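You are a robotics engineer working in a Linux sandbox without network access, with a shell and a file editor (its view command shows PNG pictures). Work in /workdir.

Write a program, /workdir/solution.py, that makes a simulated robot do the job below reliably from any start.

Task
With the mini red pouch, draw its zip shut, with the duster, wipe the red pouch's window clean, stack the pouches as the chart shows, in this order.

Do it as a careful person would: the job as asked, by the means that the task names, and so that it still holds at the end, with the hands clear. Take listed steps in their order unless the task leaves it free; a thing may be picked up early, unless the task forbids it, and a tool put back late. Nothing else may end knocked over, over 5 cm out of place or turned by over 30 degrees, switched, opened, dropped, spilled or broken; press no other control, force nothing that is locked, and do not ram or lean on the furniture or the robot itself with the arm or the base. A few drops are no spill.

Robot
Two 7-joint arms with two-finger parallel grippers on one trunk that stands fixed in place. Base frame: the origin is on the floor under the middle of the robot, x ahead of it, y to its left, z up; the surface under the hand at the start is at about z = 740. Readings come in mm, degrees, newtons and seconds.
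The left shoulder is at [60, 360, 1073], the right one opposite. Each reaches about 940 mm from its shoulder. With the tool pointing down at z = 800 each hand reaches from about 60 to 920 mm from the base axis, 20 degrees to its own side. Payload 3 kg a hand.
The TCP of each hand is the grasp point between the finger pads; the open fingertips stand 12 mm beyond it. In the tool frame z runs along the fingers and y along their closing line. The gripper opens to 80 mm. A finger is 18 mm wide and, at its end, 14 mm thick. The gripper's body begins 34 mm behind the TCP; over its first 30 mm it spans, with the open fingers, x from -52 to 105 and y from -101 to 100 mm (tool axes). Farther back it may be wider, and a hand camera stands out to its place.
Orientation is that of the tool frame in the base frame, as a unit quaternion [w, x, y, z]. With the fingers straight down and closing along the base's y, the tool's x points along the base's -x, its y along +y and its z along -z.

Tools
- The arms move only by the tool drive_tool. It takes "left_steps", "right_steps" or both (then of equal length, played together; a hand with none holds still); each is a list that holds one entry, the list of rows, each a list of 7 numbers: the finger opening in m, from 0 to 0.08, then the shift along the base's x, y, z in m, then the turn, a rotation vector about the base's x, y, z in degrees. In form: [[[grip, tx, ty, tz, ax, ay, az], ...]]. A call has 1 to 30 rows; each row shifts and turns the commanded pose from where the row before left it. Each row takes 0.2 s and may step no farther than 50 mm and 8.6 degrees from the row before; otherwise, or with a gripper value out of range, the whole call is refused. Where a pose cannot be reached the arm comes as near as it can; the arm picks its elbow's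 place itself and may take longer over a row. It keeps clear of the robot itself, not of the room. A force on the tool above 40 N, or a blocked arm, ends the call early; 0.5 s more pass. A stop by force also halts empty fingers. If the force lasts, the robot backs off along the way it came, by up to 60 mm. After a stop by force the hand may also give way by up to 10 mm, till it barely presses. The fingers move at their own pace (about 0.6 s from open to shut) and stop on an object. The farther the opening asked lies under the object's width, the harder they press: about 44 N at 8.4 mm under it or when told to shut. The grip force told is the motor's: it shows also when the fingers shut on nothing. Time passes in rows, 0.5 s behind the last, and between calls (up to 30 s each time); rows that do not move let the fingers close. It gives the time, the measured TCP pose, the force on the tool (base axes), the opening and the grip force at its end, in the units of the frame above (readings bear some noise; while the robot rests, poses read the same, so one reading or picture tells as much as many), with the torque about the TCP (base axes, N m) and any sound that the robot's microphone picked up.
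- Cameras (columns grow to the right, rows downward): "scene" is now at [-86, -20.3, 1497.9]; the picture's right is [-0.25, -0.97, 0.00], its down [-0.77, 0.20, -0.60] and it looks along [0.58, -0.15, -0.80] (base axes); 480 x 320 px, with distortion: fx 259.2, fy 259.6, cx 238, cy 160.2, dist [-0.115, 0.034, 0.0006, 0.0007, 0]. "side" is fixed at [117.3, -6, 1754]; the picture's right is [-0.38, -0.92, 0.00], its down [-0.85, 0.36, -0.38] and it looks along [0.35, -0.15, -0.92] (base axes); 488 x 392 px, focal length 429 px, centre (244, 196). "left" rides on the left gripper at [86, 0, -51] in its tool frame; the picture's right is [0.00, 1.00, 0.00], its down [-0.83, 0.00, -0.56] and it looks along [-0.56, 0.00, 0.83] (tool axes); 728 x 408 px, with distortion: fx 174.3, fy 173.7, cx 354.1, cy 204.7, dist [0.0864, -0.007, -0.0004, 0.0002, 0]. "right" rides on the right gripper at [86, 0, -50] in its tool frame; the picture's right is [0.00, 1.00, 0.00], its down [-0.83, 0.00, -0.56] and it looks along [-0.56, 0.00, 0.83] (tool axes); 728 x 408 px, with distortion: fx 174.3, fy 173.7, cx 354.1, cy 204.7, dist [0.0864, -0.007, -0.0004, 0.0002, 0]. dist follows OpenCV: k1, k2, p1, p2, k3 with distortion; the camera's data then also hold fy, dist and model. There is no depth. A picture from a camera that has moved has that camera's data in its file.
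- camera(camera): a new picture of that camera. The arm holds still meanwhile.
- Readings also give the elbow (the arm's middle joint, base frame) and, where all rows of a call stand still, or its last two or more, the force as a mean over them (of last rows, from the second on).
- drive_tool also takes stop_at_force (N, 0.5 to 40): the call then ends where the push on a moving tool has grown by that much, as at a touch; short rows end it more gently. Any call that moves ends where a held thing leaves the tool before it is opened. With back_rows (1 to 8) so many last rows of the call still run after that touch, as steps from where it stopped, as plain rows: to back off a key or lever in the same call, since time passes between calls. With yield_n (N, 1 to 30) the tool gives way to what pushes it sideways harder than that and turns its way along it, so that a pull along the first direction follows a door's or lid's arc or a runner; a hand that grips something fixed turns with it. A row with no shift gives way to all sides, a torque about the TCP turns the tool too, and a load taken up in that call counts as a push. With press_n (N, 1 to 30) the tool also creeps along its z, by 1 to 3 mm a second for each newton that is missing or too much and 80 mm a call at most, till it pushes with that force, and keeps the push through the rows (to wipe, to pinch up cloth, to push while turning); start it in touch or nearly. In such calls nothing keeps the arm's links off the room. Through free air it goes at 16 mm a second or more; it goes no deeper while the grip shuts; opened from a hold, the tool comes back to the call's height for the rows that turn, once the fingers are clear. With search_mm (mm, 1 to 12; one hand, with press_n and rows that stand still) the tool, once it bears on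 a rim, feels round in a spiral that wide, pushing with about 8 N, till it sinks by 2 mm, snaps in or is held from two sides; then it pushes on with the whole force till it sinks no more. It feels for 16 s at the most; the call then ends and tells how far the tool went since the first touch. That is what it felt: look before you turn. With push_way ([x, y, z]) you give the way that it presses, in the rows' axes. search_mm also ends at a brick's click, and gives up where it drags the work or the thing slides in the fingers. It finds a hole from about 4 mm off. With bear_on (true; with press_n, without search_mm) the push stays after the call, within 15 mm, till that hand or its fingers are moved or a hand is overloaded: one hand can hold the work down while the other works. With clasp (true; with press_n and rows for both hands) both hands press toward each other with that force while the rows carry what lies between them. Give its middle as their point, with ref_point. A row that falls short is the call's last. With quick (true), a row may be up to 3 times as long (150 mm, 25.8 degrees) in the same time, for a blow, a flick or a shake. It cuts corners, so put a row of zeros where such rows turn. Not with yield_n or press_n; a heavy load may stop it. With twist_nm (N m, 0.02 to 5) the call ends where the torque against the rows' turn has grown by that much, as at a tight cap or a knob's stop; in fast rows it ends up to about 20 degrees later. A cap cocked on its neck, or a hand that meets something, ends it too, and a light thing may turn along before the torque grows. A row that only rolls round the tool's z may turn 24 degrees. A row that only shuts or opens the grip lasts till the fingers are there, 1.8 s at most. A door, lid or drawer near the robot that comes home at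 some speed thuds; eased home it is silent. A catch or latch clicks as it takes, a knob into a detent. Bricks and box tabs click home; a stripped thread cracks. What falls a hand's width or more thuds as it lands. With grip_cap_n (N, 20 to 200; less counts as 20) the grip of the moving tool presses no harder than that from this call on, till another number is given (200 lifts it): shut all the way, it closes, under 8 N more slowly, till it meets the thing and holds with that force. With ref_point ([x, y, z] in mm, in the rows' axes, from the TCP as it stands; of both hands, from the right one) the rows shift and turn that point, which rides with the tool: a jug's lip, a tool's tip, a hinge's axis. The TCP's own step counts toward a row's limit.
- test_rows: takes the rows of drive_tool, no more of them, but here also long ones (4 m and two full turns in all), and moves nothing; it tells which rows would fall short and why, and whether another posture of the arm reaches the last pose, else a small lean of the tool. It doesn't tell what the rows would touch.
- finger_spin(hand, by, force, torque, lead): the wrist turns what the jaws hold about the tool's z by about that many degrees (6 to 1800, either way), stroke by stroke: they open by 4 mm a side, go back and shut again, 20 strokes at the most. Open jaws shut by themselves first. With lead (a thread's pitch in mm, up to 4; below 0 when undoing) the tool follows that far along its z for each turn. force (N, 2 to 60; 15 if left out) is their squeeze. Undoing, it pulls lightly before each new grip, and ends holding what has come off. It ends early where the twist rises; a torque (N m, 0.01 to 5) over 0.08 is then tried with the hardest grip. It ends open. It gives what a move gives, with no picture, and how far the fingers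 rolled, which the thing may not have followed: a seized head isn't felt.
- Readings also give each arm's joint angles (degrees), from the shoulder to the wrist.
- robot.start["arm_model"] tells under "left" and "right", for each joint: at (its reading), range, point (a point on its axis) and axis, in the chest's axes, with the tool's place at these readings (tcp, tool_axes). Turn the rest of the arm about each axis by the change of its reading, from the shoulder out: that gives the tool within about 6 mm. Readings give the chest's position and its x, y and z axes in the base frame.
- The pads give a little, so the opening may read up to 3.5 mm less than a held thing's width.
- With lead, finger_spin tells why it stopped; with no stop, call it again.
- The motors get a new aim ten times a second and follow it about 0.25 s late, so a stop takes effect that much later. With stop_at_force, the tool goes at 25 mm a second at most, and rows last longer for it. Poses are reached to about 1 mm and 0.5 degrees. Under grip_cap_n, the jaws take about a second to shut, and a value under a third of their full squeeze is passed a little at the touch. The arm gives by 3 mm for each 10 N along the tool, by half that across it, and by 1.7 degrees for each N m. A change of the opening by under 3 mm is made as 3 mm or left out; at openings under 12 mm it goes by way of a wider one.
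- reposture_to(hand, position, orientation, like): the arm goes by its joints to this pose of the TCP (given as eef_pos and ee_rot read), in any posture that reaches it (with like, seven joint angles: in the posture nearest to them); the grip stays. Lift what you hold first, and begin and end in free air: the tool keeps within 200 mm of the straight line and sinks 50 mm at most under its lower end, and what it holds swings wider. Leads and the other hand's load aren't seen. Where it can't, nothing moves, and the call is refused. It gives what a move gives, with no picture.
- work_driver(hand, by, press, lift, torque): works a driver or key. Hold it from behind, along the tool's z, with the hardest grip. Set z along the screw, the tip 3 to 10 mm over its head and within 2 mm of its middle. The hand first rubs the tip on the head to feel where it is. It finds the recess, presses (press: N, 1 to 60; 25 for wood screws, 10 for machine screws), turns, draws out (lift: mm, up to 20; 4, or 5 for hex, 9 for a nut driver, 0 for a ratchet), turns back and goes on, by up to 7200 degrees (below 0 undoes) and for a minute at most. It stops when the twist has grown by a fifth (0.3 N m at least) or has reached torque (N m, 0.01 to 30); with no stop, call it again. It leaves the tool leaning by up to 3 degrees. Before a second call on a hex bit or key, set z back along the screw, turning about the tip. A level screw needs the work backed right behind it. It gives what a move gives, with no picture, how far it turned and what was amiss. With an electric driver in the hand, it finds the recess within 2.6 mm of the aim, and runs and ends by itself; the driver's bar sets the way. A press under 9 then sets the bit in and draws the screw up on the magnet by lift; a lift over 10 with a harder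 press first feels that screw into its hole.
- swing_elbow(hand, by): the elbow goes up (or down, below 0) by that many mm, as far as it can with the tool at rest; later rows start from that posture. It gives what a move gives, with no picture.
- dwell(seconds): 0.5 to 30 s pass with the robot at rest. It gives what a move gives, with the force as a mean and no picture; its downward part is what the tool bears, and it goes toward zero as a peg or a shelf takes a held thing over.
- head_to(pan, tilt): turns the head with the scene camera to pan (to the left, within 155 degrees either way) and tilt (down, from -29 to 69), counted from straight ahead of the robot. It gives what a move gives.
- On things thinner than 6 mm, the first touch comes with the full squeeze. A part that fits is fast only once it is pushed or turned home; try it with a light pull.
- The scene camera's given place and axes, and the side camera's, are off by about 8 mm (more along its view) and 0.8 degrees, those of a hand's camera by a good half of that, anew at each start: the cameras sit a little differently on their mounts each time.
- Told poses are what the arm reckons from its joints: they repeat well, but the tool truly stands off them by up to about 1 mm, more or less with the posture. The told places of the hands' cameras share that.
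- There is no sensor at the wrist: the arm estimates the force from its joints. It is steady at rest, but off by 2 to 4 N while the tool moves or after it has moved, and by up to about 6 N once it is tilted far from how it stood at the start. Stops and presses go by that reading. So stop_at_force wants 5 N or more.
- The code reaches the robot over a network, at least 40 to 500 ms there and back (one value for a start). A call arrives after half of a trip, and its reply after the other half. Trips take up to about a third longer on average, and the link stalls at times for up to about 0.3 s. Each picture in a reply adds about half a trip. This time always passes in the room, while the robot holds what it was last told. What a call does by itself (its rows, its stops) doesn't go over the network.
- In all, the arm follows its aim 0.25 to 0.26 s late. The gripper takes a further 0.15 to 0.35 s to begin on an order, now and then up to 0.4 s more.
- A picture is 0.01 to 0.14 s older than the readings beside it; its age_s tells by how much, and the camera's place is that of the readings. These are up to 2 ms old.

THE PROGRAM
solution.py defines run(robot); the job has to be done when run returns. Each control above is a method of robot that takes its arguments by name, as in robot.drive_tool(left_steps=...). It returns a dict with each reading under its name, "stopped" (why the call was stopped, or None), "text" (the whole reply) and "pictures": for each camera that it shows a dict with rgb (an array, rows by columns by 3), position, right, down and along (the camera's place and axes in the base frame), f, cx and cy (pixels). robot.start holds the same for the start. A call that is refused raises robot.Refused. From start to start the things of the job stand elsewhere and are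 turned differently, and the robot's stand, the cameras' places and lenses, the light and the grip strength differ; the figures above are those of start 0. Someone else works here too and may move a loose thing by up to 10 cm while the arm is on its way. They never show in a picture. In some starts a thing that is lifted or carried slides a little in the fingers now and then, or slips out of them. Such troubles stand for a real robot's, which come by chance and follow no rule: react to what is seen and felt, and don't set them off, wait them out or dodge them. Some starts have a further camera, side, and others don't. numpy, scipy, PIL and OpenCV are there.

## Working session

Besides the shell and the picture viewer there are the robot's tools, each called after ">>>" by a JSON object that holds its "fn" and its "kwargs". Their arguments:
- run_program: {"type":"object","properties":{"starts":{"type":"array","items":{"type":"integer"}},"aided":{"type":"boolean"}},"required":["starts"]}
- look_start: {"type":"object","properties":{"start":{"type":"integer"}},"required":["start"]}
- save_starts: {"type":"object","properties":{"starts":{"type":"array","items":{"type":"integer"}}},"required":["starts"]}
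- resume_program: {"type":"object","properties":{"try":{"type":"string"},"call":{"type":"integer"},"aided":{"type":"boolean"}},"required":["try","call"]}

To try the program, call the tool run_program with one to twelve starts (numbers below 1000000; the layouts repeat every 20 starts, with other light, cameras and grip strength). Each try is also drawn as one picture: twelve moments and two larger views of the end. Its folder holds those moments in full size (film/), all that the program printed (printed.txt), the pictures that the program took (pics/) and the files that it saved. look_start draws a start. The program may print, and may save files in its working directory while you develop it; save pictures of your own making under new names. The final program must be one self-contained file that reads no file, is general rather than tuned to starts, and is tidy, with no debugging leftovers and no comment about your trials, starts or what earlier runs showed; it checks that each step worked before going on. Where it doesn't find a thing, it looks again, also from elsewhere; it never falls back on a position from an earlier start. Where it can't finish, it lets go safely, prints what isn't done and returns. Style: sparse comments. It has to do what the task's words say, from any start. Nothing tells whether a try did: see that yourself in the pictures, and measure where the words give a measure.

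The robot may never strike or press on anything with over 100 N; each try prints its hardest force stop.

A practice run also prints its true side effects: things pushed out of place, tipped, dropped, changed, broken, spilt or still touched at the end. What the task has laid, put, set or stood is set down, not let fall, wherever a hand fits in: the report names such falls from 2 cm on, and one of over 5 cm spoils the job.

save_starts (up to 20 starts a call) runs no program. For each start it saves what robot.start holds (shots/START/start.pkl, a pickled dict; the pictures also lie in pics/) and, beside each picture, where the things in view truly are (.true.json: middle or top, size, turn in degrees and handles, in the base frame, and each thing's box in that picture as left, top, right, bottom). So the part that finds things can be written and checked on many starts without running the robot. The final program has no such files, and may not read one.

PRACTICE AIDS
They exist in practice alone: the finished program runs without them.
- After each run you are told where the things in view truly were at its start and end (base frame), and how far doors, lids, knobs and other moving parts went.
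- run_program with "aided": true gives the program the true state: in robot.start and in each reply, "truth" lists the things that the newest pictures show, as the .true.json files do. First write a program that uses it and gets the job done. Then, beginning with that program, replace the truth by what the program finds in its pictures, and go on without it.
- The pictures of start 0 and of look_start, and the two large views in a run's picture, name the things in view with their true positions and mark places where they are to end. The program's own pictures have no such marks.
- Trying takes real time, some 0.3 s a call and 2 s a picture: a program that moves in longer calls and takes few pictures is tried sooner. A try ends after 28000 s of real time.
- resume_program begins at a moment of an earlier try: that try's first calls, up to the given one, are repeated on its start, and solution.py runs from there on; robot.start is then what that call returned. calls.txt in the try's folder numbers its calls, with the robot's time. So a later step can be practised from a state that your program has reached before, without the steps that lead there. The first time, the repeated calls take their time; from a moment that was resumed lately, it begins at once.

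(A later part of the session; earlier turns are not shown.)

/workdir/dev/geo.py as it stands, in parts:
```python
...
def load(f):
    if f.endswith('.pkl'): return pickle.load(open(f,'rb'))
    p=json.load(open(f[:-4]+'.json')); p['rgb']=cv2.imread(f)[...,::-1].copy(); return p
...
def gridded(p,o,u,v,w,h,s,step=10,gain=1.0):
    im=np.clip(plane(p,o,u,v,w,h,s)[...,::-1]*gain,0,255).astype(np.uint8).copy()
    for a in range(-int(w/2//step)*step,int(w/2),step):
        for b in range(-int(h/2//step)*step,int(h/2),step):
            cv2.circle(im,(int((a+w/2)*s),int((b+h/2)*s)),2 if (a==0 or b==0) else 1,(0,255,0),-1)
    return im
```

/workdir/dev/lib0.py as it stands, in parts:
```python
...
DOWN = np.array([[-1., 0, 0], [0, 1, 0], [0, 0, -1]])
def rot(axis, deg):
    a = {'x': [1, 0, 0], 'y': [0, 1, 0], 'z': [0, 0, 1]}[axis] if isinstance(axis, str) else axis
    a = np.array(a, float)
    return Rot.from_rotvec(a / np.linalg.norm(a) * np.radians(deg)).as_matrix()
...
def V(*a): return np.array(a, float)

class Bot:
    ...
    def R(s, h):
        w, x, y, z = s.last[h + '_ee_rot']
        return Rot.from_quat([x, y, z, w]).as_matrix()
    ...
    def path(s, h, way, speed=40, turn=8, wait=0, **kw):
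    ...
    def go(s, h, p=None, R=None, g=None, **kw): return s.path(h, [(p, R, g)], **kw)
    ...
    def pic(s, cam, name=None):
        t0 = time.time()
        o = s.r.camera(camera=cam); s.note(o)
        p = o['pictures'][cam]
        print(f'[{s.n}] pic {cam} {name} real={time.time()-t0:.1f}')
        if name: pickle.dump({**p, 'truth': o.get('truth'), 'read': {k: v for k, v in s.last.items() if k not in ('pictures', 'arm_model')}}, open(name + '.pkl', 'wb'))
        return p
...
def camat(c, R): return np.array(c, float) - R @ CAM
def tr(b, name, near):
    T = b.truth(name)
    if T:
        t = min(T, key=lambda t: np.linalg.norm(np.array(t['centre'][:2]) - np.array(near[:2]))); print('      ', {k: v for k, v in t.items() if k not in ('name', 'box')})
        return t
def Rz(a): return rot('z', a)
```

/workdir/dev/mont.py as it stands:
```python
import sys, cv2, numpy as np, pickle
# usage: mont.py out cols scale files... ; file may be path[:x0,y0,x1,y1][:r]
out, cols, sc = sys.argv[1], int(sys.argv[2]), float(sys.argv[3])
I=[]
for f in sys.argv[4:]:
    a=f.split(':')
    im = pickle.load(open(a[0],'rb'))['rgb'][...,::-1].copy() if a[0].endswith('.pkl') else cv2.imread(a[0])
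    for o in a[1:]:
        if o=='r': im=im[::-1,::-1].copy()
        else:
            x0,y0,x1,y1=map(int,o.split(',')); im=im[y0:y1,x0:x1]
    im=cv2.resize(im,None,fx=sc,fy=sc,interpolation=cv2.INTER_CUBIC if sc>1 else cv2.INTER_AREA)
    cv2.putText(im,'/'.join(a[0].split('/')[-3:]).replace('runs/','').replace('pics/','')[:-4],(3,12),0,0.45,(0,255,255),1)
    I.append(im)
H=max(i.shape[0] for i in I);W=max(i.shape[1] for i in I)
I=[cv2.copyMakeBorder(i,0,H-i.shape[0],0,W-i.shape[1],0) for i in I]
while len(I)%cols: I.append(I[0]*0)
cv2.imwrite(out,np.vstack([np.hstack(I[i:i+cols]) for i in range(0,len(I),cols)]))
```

>>> {"fn": "resume_program", "kwargs": {"try": "006_start5", "call": 13, "aided": true}}

```text
start 5: the program ran to its end; ended at 54 s after 22 calls; force stops 0; side effects: none; picture: runs/009_start5/film.png
truly, at the start (base frame, mm): mini red pouch middle [467.0, -42.0, 768.0]; duster middle [470.0, -270.0, 751.0], its own corners [[519.0, -322.0, 750.0], [520.0, -217.0, 750.0], [421.0, -218.0, 750.0], [420.0, -322.0, 750.0]], 100% lying open; packing card middle [625.0, -293.0, 804.0], turned 0.0 degrees; packing card middle [625.0, -329.0, 804.0], turned 0.0 degrees; packing card middle [625.0, -365.0, 804.0], turned 0.0 degrees; packing card middle [625.0, -401.0, 804.0], turned 0.0 degrees; mini blue pouch middle [480.0, 228.0, 761.0]; mini blue pouch middle [645.0, 253.0, 761.0]; mini blue pouch middle [645.0, 66.0, 761.0]; white stacking plate middle [640.0, -145.0, 753.0], turned -90.0 degrees; pouch batch board middle [555.0, -40.0, 755.0], turned -90.0 degrees
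truly, at the end (base frame, mm): mini red pouch middle [471.0, -43.0, 767.0]; duster middle [470.0, -270.0, 751.0], its own corners [[519.0, -322.0, 750.0], [520.0, -217.0, 750.0], [421.0, -218.0, 750.0], [420.0, -322.0, 750.0]], 100% lying open; packing card middle [625.0, -293.0, 804.0], turned 0.0 degrees; packing card middle [625.0, -329.0, 804.0], turned 0.0 degrees; packing card middle [625.0, -365.0, 804.0], turned 0.0 degrees; packing card middle [625.0, -401.0, 804.0], turned 0.0 degrees; mini blue pouch middle [480.0, 228.0, 761.0]; mini blue pouch middle [645.0, 253.0, 761.0]; mini blue pouch middle [645.0, 66.0, 761.0]; white stacking plate middle [640.0, -145.0, 753.0], turned -90.0 degrees; pouch batch board middle [555.0, -40.0, 755.0], turned -90.0 degrees
al=4.6
[11] t=39.6 right pos=[539.3 -75.  765.9] err=[ 0.2 -0.7 -0.1] rerr=[ 0.4  0.4 -0. ] F=[ 2.9 -7.2  1.1] open=1.4 gf=36.7 q=[-10.5, 42.8, 38.3, 120.1, -48.0, 33.8, -95.7] stop=None snd=None real=9.3
       {'centre': [475.0, -38.0, 765.0], 'corners': [[427.0, 26.0, 763.0], [436.0, -110.0, 769.0], [541.0, -75.0, 755.0], [515.0, 34.0, 761.0]], 'top_z': 792.0}
[12] pic right d5_3 real=3.0
[13] t=42.3 right pos=[539.4 -66.3 766.3] err=[ 0.8 -1.   0.3] rerr=[ 0.1 -0.1 -0. ] F=[ 3.  -7.6  2.5] open=1.4 gf=37.2 q=[-13.1, 45.5, 42.1, 118.7, -53.1, 36.8, -91.9] stop=None snd=None real=11.2
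       {'centre': [475.0, -36.0, 765.0], 'corners': [[427.0, 27.0, 763.0], [438.0, -109.0, 768.0], [541.0, -67.0, 755.0], [515.0, 34.0, 761.0]], 'top_z': 794.0}
[14] pic right d5_4 real=4.2
[15] t=44.5 right pos=[539.4 -84.6 766. ] err=[-0.4  2.7  0. ] rerr=[-0.2 -0.2 -0. ] F=[ 2.9 -2.2  1.8] open=1.4 gf=37.0 q=[-14.9, 44.3, 41.8, 120.7, -53.5, 35.6, -92.7] stop=None snd=None real=7.0
       {'centre': [474.0, -39.0, 763.0], 'corners': [[427.0, 27.0, 763.0], [433.0, -110.0, 767.0], [541.0, -85.0, 755.0], [515.0, 34.0, 761.0]], 'top_z': 790.0}
[16] t=46.5 right pos=[539.1 -83.5 765.7] err=[-0.3  1.1 -0.3] rerr=[ 0.2  0.3 -0.1] F=[2.7 0.4 0.9] open=14.3 gf=0.1 q=[-15.0, 44.6, 42.0, 120.4, -53.1, 35.9, -93.1] stop=None snd=None real=7.3
[17] pic right d6 real=2.5
       {'centre': [474.0, -41.0, 763.0], 'corners': [[427.0, 27.0, 763.0], [430.0, -110.0, 764.0], [550.0, -87.0, 763.0], [515.0, 32.0, 761.0]], 'top_z': 789.0}
[18] t=48.2 right pos=[553.  -93.6 770.1] err=[-1.1 -0.1 -0.6] rerr=[0.  0.1 0.1] F=[-0.6  0.9  0.4] open=14.4 gf=0.0 q=[-16.4, 44.8, 42.3, 119.2, -52.0, 37.0, -95.7] stop=None snd=None real=6.4
[19] t=50.0 left pos=[468.3  -7.2 825.7] err=[ -1.4   2.1 -11.1] rerr=[ 0.4  0.3 -0.2] F=[-0.1  2.  -0.4] open=50.0 gf=0.1 q=[58.2, 23.9, -10.7, 134.5, 42.8, 6.8, -43.1] stop=None snd=None real=8.4
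[20] t=52.1 left pos=[468.  192.5 896.7] err=[-0.3 -0.3  1. ] rerr=[-0.2 -0.2 -0. ] F=[-0.1  0.7 -1.8] open=50.0 gf=0.0 q=[42.2, -1.9, -17.0, 156.2, 33.8, 12.0, -57.4] stop=None snd=None real=4.9
[21] t=53.5 right pos=[523.5 -91.2 815.7] err=[ 0.5 -0.2  0.7] rerr=[-0.1 -0.6  0.2] F=[0.8 0.7 0.6] open=14.4 gf=0.1 q=[-27.0, 45.5, 55.1, 119.7, -36.6, 49.9, -114.4] stop=None snd=None real=3.1
[22] pic right d7 real=3.8
       {'centre': [471.0, -43.0, 767.0], 'corners': [[425.0, 29.0, 771.0], [425.0, -112.0, 761.0], [533.0, -106.0, 751.0], [515.0, 29.0, 761.0]], 'top_z': 786.0}
```

```bash
cd /workdir && R=runs/009_start5; C=170,160,550,380:r; python3 dev/mont.py tmp/m1.png 3 1.45 $(for f in $R/d4l.pkl $R/d5_*.pkl $R/d6.pkl; do echo $f:$C; done) $R/d7.pkl:170,60,550,280:r; cut -c1-165 $R/printed.txt | sed -n 1,22p | grep -v pic
```

```text
[1] t=21.5 left pos=[468.4  -8.9 829.5] err=[ 0.4 -0.9 -0.5] rerr=[ 0.1  0.2 -0.1] F=[-1.4  1.8 -1.8] open=50.0 gf=0.0 q=[58.7, 23.4, -11.4, 134.6, 41.3, 7.5, -41.5]
[2] t=24.0 left pos=[468.9  -8.8 774.6] err=[ 0.9 -0.8  2.6] rerr=[-0.1 -0.3  0. ] F=[-1.1  2.3  5. ] open=50.0 gf=0.0 q=[49.4, 31.9, -0.5, 130.5, 50.5, 0.8, -51.4] 
       {'centre': [471.0, -43.0, 764.0], 'corners': [[426.0, 27.0, 762.0], [434.0, -131.0, 753.0], [523.0, -107.0, 764.0], [515.0, 32.0, 761.0]], 'top_z': 785.0}
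[3] t=25.8 left pos=[469.7  -9.3 766.8] err=[ 0.8 -0.5 -7.8] rerr=[-0.2 -0.2  0.1] F=[-1.9  2.5 20.1] open=50.1 gf=0.4 q=[47.3, 33.3, 1.8, 129.7, 51.2, -0.7, -52.7] 
       {'centre': [472.0, -43.0, 761.0], 'corners': [[427.0, 26.0, 763.0], [434.0, -131.0, 753.0], [523.0, -107.0, 762.0], [515.0, 32.0, 761.0]], 'top_z': 784.0}
t: 25.8
left_eef_pos: [469.7, -9.3, 766.8]
left_ee_rot: [0.137, 0.418, 0.896, -0.064]
left_contact_force: [-1.9, 2.5, 20.1]
left_mean force: [-1.23, 2.66, 13.94]
left_still pressing with: 22
left_wrist_torque: [-0.34, 0.13, 0.21]
left_opening: 50.1
left_gripper_force: 0.4
left_joint angles: [47.3, 3
[5] t=32.0 right pos=[ 527.8 -118.4  766.4] err=[-0.8 -0.8  0.4] rerr=[0.  0.1 0. ] F=[-1.7  0.6  0.9] open=1.4 gf=37.0 q=[-10.2, 36.8, 33.0, 127.0, -43.8, 28.0, -76
       {'centre': [475.0, -43.0, 762.0], 'corners': [[427.0, 25.0, 763.0], [434.0, -112.0, 764.0], [529.0, -120.0, 755.0], [515.0, 32.0, 761.0]], 'top_z': 787.0}
[7] t=34.9 right pos=[540.6 -92.1 766.1] err=[0.5 0.2 0.1] rerr=[-0.1 -0.1  0.1] F=[ 0.4 -2.5  0.9] open=1.4 gf=37.1 q=[-12.0, 41.8, 37.9, 121.6, -48.7, 33.2, -96.3]
       {'centre': [475.0, -42.0, 763.0], 'corners': [[427.0, 25.0, 763.0], [434.0, -112.0, 764.0], [542.0, -93.0, 755.0], [515.0, 32.0, 761.0]], 'top_z': 789.0}
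```

View /workdir/tmp/m1.png

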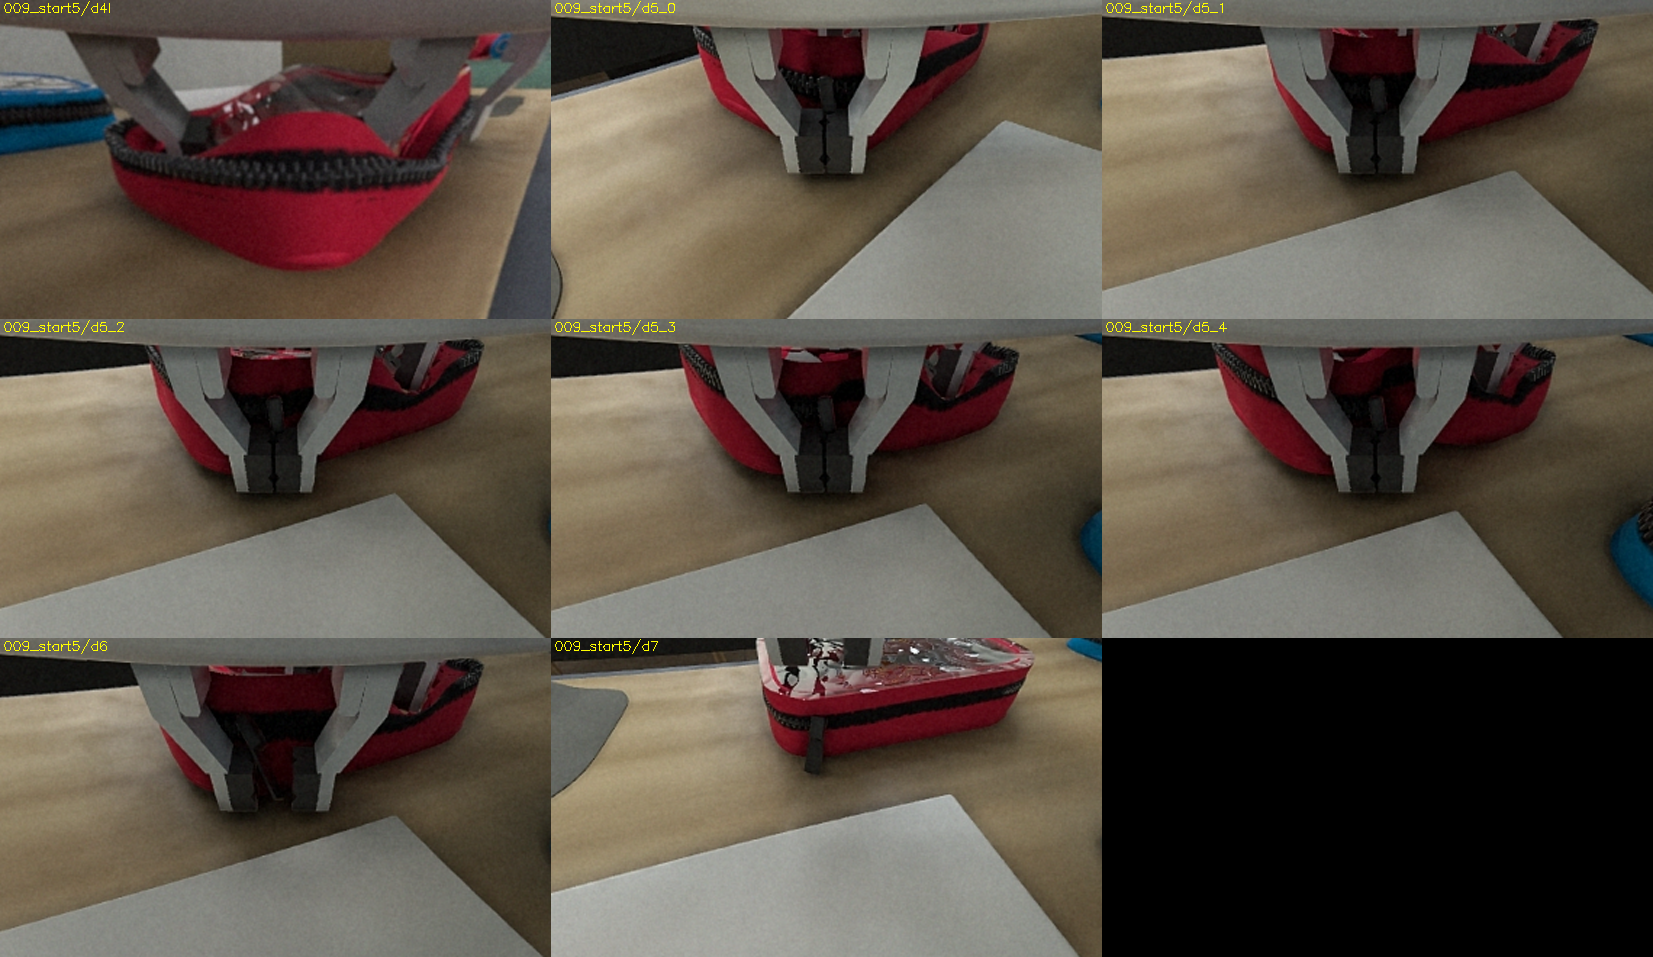

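```bash
cd /workdir && tail -2 runs/009_start5/calls.txt; cat > dev/e8.py <<'E'
def run(robot):
    b = Bot(robot)
    c = V(470, -41, 0); N = 'mini red pouch'; d = V(470, -270, 0); D = 'duster'
    b.go('right', V(470, -150, 900), Rz(90) @ DOWN, 40)
    b.go('right', d + V(0, 0, 900), DOWN)
    RL = Rz(-90) @ rot('y', -15) @ DOWN
    b.go('left', camat((470, 230, 900), RL), RL, 80)
    b.go('right', d + V(0, 0, 790))
    b.go('right', d + V(0, 0, 762.5), speed=8, wait=2); b.pic('right', 'w0'); tr(b, D, d)
    b.go('right', g=0, wait=3); b.pic('right', 'w1'); tr(b, D, d)
    b.go('right', d + V(0, 0, 870), speed=20); b.pic('right', 'w2'); tr(b, D, d)
    b.go('right', c + V(0, 0, 870)); b.pic('left', 'w3l'); tr(b, D, d)
    b.go('right', c + V(0, 0, 792), speed=10, wait=2); b.pic('right', 'w4'); b.pic('left', 'w4l'); tr(b, D, d); tr(b, N, c)
    for i, q in enumerate([(0, 45), (0, -45), (25, -45), (25, 45), (-25, 45), (-25, -45)]):
        b.go('right', c + V(*q, 792), speed=12); tr(b, N, c)
        if i in (0, 3): b.pic('right', f'w5_{i}'); b.pic('left', f'w5l_{i}')
E
cat dev/lib0.py dev/e8.py > solution.py
```

```text
34 53.5 s drive_tool
35 53.8 s camera
```

>>> {"fn": "resume_program", "kwargs": {"try": "009_start5", "call": 35, "aided": true}}

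```text
start 5: the program ran to its end; ended at 96 s after 25 calls; force stops 0; side effects: none; picture: runs/010_start5/film.png
truly, at the start (base frame, mm): mini red pouch middle [467.0, -42.0, 768.0]; duster middle [470.0, -270.0, 751.0], its own corners [[519.0, -322.0, 750.0], [520.0, -217.0, 750.0], [421.0, -218.0, 750.0], [420.0, -322.0, 750.0]], 100% lying open; packing card middle [625.0, -293.0, 804.0], turned 0.0 degrees; packing card middle [625.0, -329.0, 804.0], turned 0.0 degrees; packing card middle [625.0, -365.0, 804.0], turned 0.0 degrees; packing card middle [625.0, -401.0, 804.0], turned 0.0 degrees; mini blue pouch middle [480.0, 228.0, 761.0]; mini blue pouch middle [645.0, 253.0, 761.0]; mini blue pouch middle [645.0, 66.0, 761.0]; white stacking plate middle [640.0, -145.0, 753.0], turned -90.0 degrees; pouch batch board middle [555.0, -40.0, 755.0], turned -90.0 degrees
truly, at the end (base frame, mm): mini red pouch middle [448.0, -87.0, 766.0]; duster middle [443.0, -87.0, 783.0], its own corners [[489.0, -102.0, 788.0], [483.0, -43.0, 783.0], [392.0, -70.0, 785.0], [396.0, -115.0, 785.0]], 59% lying open; packing card middle [625.0, -294.0, 804.0], turned 0.0 degrees; packing card middle [625.0, -330.0, 804.0], turned 0.0 degrees; packing card middle [625.0, -366.0, 804.0], turned 0.0 degrees; packing card middle [625.0, -402.0, 804.0], turned 0.0 degrees; mini blue pouch middle [480.0, 228.0, 761.0]; mini blue pouch middle [645.0, 253.0, 761.0]; mini blue pouch middle [645.0, 66.0, 761.0]; white stacking plate middle [640.0, -145.0, 753.0], turned -90.0 degrees; pouch batch board middle [555.0, -40.0, 755.0], turned -90.0 degrees
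], [512.0, -2.0, 783.0], [420.0, -16.0, 783.0], [425.0, -62.0, 781.0]], 'lies_open': 0.54}
       {'centre': [471.0, -43.0, 766.0], 'corners': [[425.0, 29.0, 761.0], [425.0, -112.0, 761.0], [533.0, -105.0, 750.0], [515.0, 29.0, 761.0]], 'top_z': 784.0}
[16] t=83.4 right pos=[470.4   3.  791.5] err=[ 0.4 -1.  -0.5] rerr=[-0.1  0.1 -0. ] F=[ 0.3 -2.   2.6] open=3.5 gf=8.1 q=[0.7, 36.8, 38.1, 123.8, -42.7, 33.2, 70.7] stop=None snd=None real=6.2
       {'centre': [469.0, -11.0, 766.0], 'corners': [[423.0, 61.0, 761.0], [425.0, -80.0, 761.0], [534.0, -69.0, 750.0], [514.0, 61.0, 761.0]], 'top_z': 784.0}
[17] pic right w5_0 real=3.5
[18] pic left w5l_0 real=2.9
[19] t=86.8 right pos=[470.6 -84.7 792.8] err=[0.6 1.3 0.8] rerr=[ 0.1 -0.1  0. ] F=[3.6 0.4 0.5] open=3.5 gf=7.5 q=[-10.2, 30.5, 38.7, 134.6, -43.4, 27.4, 64.5] stop=None snd=None real=9.8
       {'centre': [466.0, -83.0, 766.0], 'corners': [[420.0, -13.0, 761.0], [422.0, -153.0, 761.0], [512.0, -151.0, 761.0], [510.0, -11.0, 761.0]], 'top_z': 784.0}
[20] t=88.2 right pos=[494.7 -86.5 791.5] err=[-0.3 -0.5 -0.5] rerr=[ 0.   0.1 -0. ] F=[-1.4  1.4  1.5] open=3.4 gf=7.9 q=[-10.2, 32.7, 37.9, 130.7, -42.6, 29.3, 62.0] stop=None snd=None real=5.3
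       {'centre': [483.0, -86.0, 766.0], 'corners': [[436.0, -16.0, 761.0], [440.0, -156.0, 761.0], [546.0, -136.0, 760.0], [526.0, -13.0, 761.0]], 'top_z': 784.0}
[21] t=90.7 right pos=[494.3   4.1 792.2] err=[-0.7  0.1  0.2] rerr=[-0.1  0.   0. ] F=[ 0.8 -1.5  2.2] open=3.4 gf=7.7 q=[0.2, 39.0, 38.0, 119.9, -42.3, 35.3, 68.4] stop=None snd=None real=11.9
       {'centre': [484.0, -6.0, 766.0], 'corners': [[435.0, 64.0, 771.0], [442.0, -77.0, 761.0], [547.0, -65.0, 750.0], [525.0, 68.0, 761.0]], 'top_z': 784.0}
[22] pic right w5_3 real=3.2
[23] pic left w5l_3 real=3.2
[24] t=93.5 right pos=[445.3   4.5 792.5] err=[0.3 0.5 0.5] rerr=[ 0.1 -0.1  0. ] F=[-0.3 -0.5  0.3] open=3.4 gf=8.2 q=[1.5, 34.6, 38.3, 127.5, -43.0, 31.3, 73.2] stop=None snd=None real=8.1
       {'centre': [449.0, -5.0, 766.0], 'corners': [[398.0, 63.0, 771.0], [409.0, -77.0, 761.0], [518.0, -58.0, 750.0], [488.0, 70.0, 761.0]], 'top_z': 784.0}
[25] t=95.9 right pos=[445.5 -86.4 791.8] err=[ 0.5 -0.4 -0.2] rerr=[ 0.1 -0.   0. ] F=[-0.3  2.5  0.6] open=3.4 gf=8.3 q=[-9.6, 28.2, 38.6, 138.6, -44.0, 25.0, 66.9] stop=None snd=None real=9.5
       {'centre': [448.0, -87.0, 766.0], 'corners': [[396.0, -20.0, 761.0], [410.0, -160.0, 761.0], [510.0, -137.0, 771.0], [486.0, -11.0, 761.0]], 'top_z': 784.0}
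```

```bash
cd /workdir; R=runs/010_start5; C=170,130,550,350:r; python3 dev/mont.py tmp/m1.png 3 1.3 $(for f in $R/w*.pkl; do echo $f:$C; done); cut -c1-165 $R/printed.txt | sed -n 5,22p | grep -v pic
```

```text
[5] t=65.3 right pos=[ 470.8 -270.1  763.3] err=[ 0.8 -0.1  0.8] rerr=[-0.  -0.1 -0. ] F=[0.5 1.3 4.6] open=40.3 gf=0.1 q=[-24.3, 25.9, 27.2, 146.2, -48.8, 15.3, 48.
       {'centre': [470.0, -270.0, 751.0], 'corners': [[421.0, -218.0, 750.0], [420.0, -322.0, 750.0], [519.0, -322.0, 750.0], [520.0, -217.0, 750.0]], 'top_z': 758.0
[7] t=72.2 right pos=[ 471.3 -270.   763.8] err=[0.5 0.1 0.5] rerr=[-0.1  0.1 -0.1] F=[-1.   1.8  5.3] open=4.1 gf=10.3 q=[-24.4, 25.8, 27.5, 146.2, -48.4, 15.6, 48.
       {'centre': [471.0, -272.0, 753.0], 'corners': [[421.0, -239.0, 751.0], [424.0, -308.0, 750.0], [519.0, -305.0, 750.0], [519.0, -234.0, 750.0]], 'top_z': 772.0
[9] t=74.8 right pos=[ 469.1 -270.1  868. ] err=[-0.9 -0.1 -2. ] rerr=[0.1 0.1 0. ] F=[ 1.1 -0.1 -2.3] open=3.4 gf=7.8 q=[-50.7, 3.6, 61.7, 152.9, -7.1, 25.6, 17.6] 
       {'centre': [469.0, -270.0, 839.0], 'corners': [[417.0, -275.0, 828.0], [424.0, -296.0, 856.0], [523.0, -272.0, 853.0], [517.0, -241.0, 838.0]], 'top_z': 869.0
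[11] t=77.3 right pos=[469.8 -41.  870.4] err=[-0.2  0.   0.4] rerr=[-0.3  0.  -0. ] F=[ 3.1 -0.5 -0.7] open=3.4 gf=7.9 q=[-14.0, 23.0, 50.4, 132.1, -30.4, 36.9, 59.
       {'centre': [469.0, -42.0, 841.0], 'corners': [[417.0, -45.0, 830.0], [424.0, -67.0, 857.0], [523.0, -45.0, 855.0], [519.0, -13.0, 839.0]], 'top_z': 870.0, 'ow
[13] t=80.6 right pos=[469.3 -40.8 792.4] err=[-0.7  0.2  0.4] rerr=[ 0.2 -0.1  0. ] F=[-2.3  0.8  2.6] open=3.4 gf=7.9 q=[-5.0, 33.5, 38.7, 129.7, -43.5, 30.2, 68.2
       {'centre': [469.0, -38.0, 780.0], 'corners': [[420.0, -16.0, 783.0], [423.0, -62.0, 791.0], [520.0, -47.0, 793.0], [512.0, -2.0, 783.0]], 'top_z': 796.0, 'own
       {'centre': [471.0, -43.0, 766.0], 'corners': [[425.0, 29.0, 761.0], [425.0, -112.0, 761.0], [533.0, -105.0, 750.0], [515.0, 29.0, 761.0]], 'top_z': 784.0}
[16] t=83.4 right pos=[470.4   3.  791.5] err=[ 0.4 -1.  -0.5] rerr=[-0.1  0.1 -0. ] F=[ 0.3 -2.   2.6] open=3.5 gf=8.1 q=[0.7, 36.8, 38.1, 123.8, -42.7, 33.2, 70.7]
```

View /workdir/tmp/m1.png

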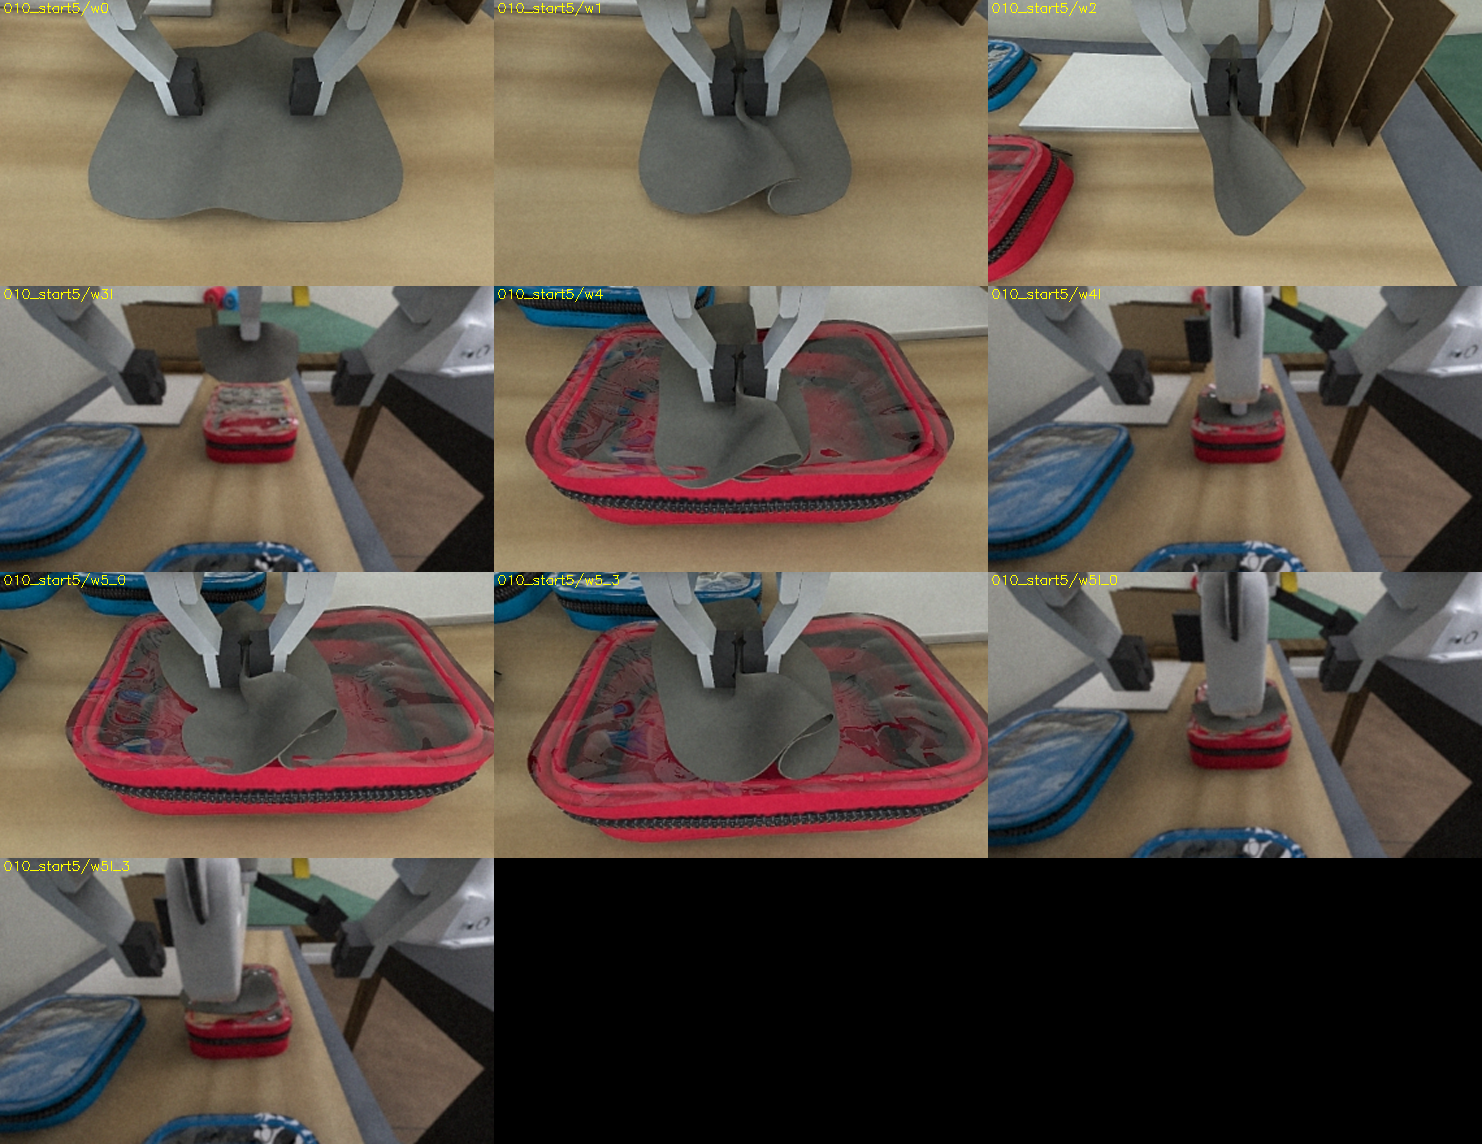

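```bash
cd /workdir && cat > tmp/t.py <<'E'
import sys; sys.path.insert(0,'dev')
from geo import *
from scipy.spatial.transform import Rotation as Rot
def toolframe(p,h):
    w,x,y,z=p['read'][h+'_ee_rot']; R=Rot.from_quat([x,y,z,w]).as_matrix(); t=np.array(p['read'][h+'_eef_pos'])
    q=dict(p); q['position']=R.T@(p['position']-t)
    for k in ('right','down','along'): q[k]=R.T@p[k]
    return q
out=[]
for f,h in (('runs/002_start5/a_duster2.pkl','right'),('runs/002_start5/a_chart.pkl','left')):
    p=toolframe(load(f),h); print(p['position'],p['right'],p['along'])
    out.append(gridded(p,[9,0,-10],[0,-1,0],[0,0,1],180,60,8,step=5,gain=1.3))
d=pickle.load(open('shots/1/start.pkl','rb'))
A=gridded(d['pictures']['left'],[505+150,-90,740],[0,-1,0],[-1,0,0],360,240,2,step=10,gain=1.2)
d=pickle.load(open('shots/5/start.pkl','rb'))
B=gridded(d['pictures']['right'],[555+150,-190,740],[0,-1,0],[-1,0,0],360,240,2,step=10,gain=1.2)
cv2.imwrite('tmp/m1.png',np.vstack(out+[np.hstack([A,B])]))
c=load('runs/002_start5/a_chart.pkl'); f=load('runs/002_start5/a_rack.pkl')
E
python3 tmp/t.py
```

```text
[ 86.4000638    0.76790982 -49.6682926 ] [ 8.88119651e-04  9.99975815e-01 -4.53322774e-06] [-5.62659562e-01  3.59855325e-04  8.26697519e-01]
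[ 86.440069    -0.93870559 -50.87369953] [-9.55985109e-04  1.00001097e+00  2.43485271e-05] [-5.64151416e-01 -5.04217957e-04  8.25640682e-01]
```

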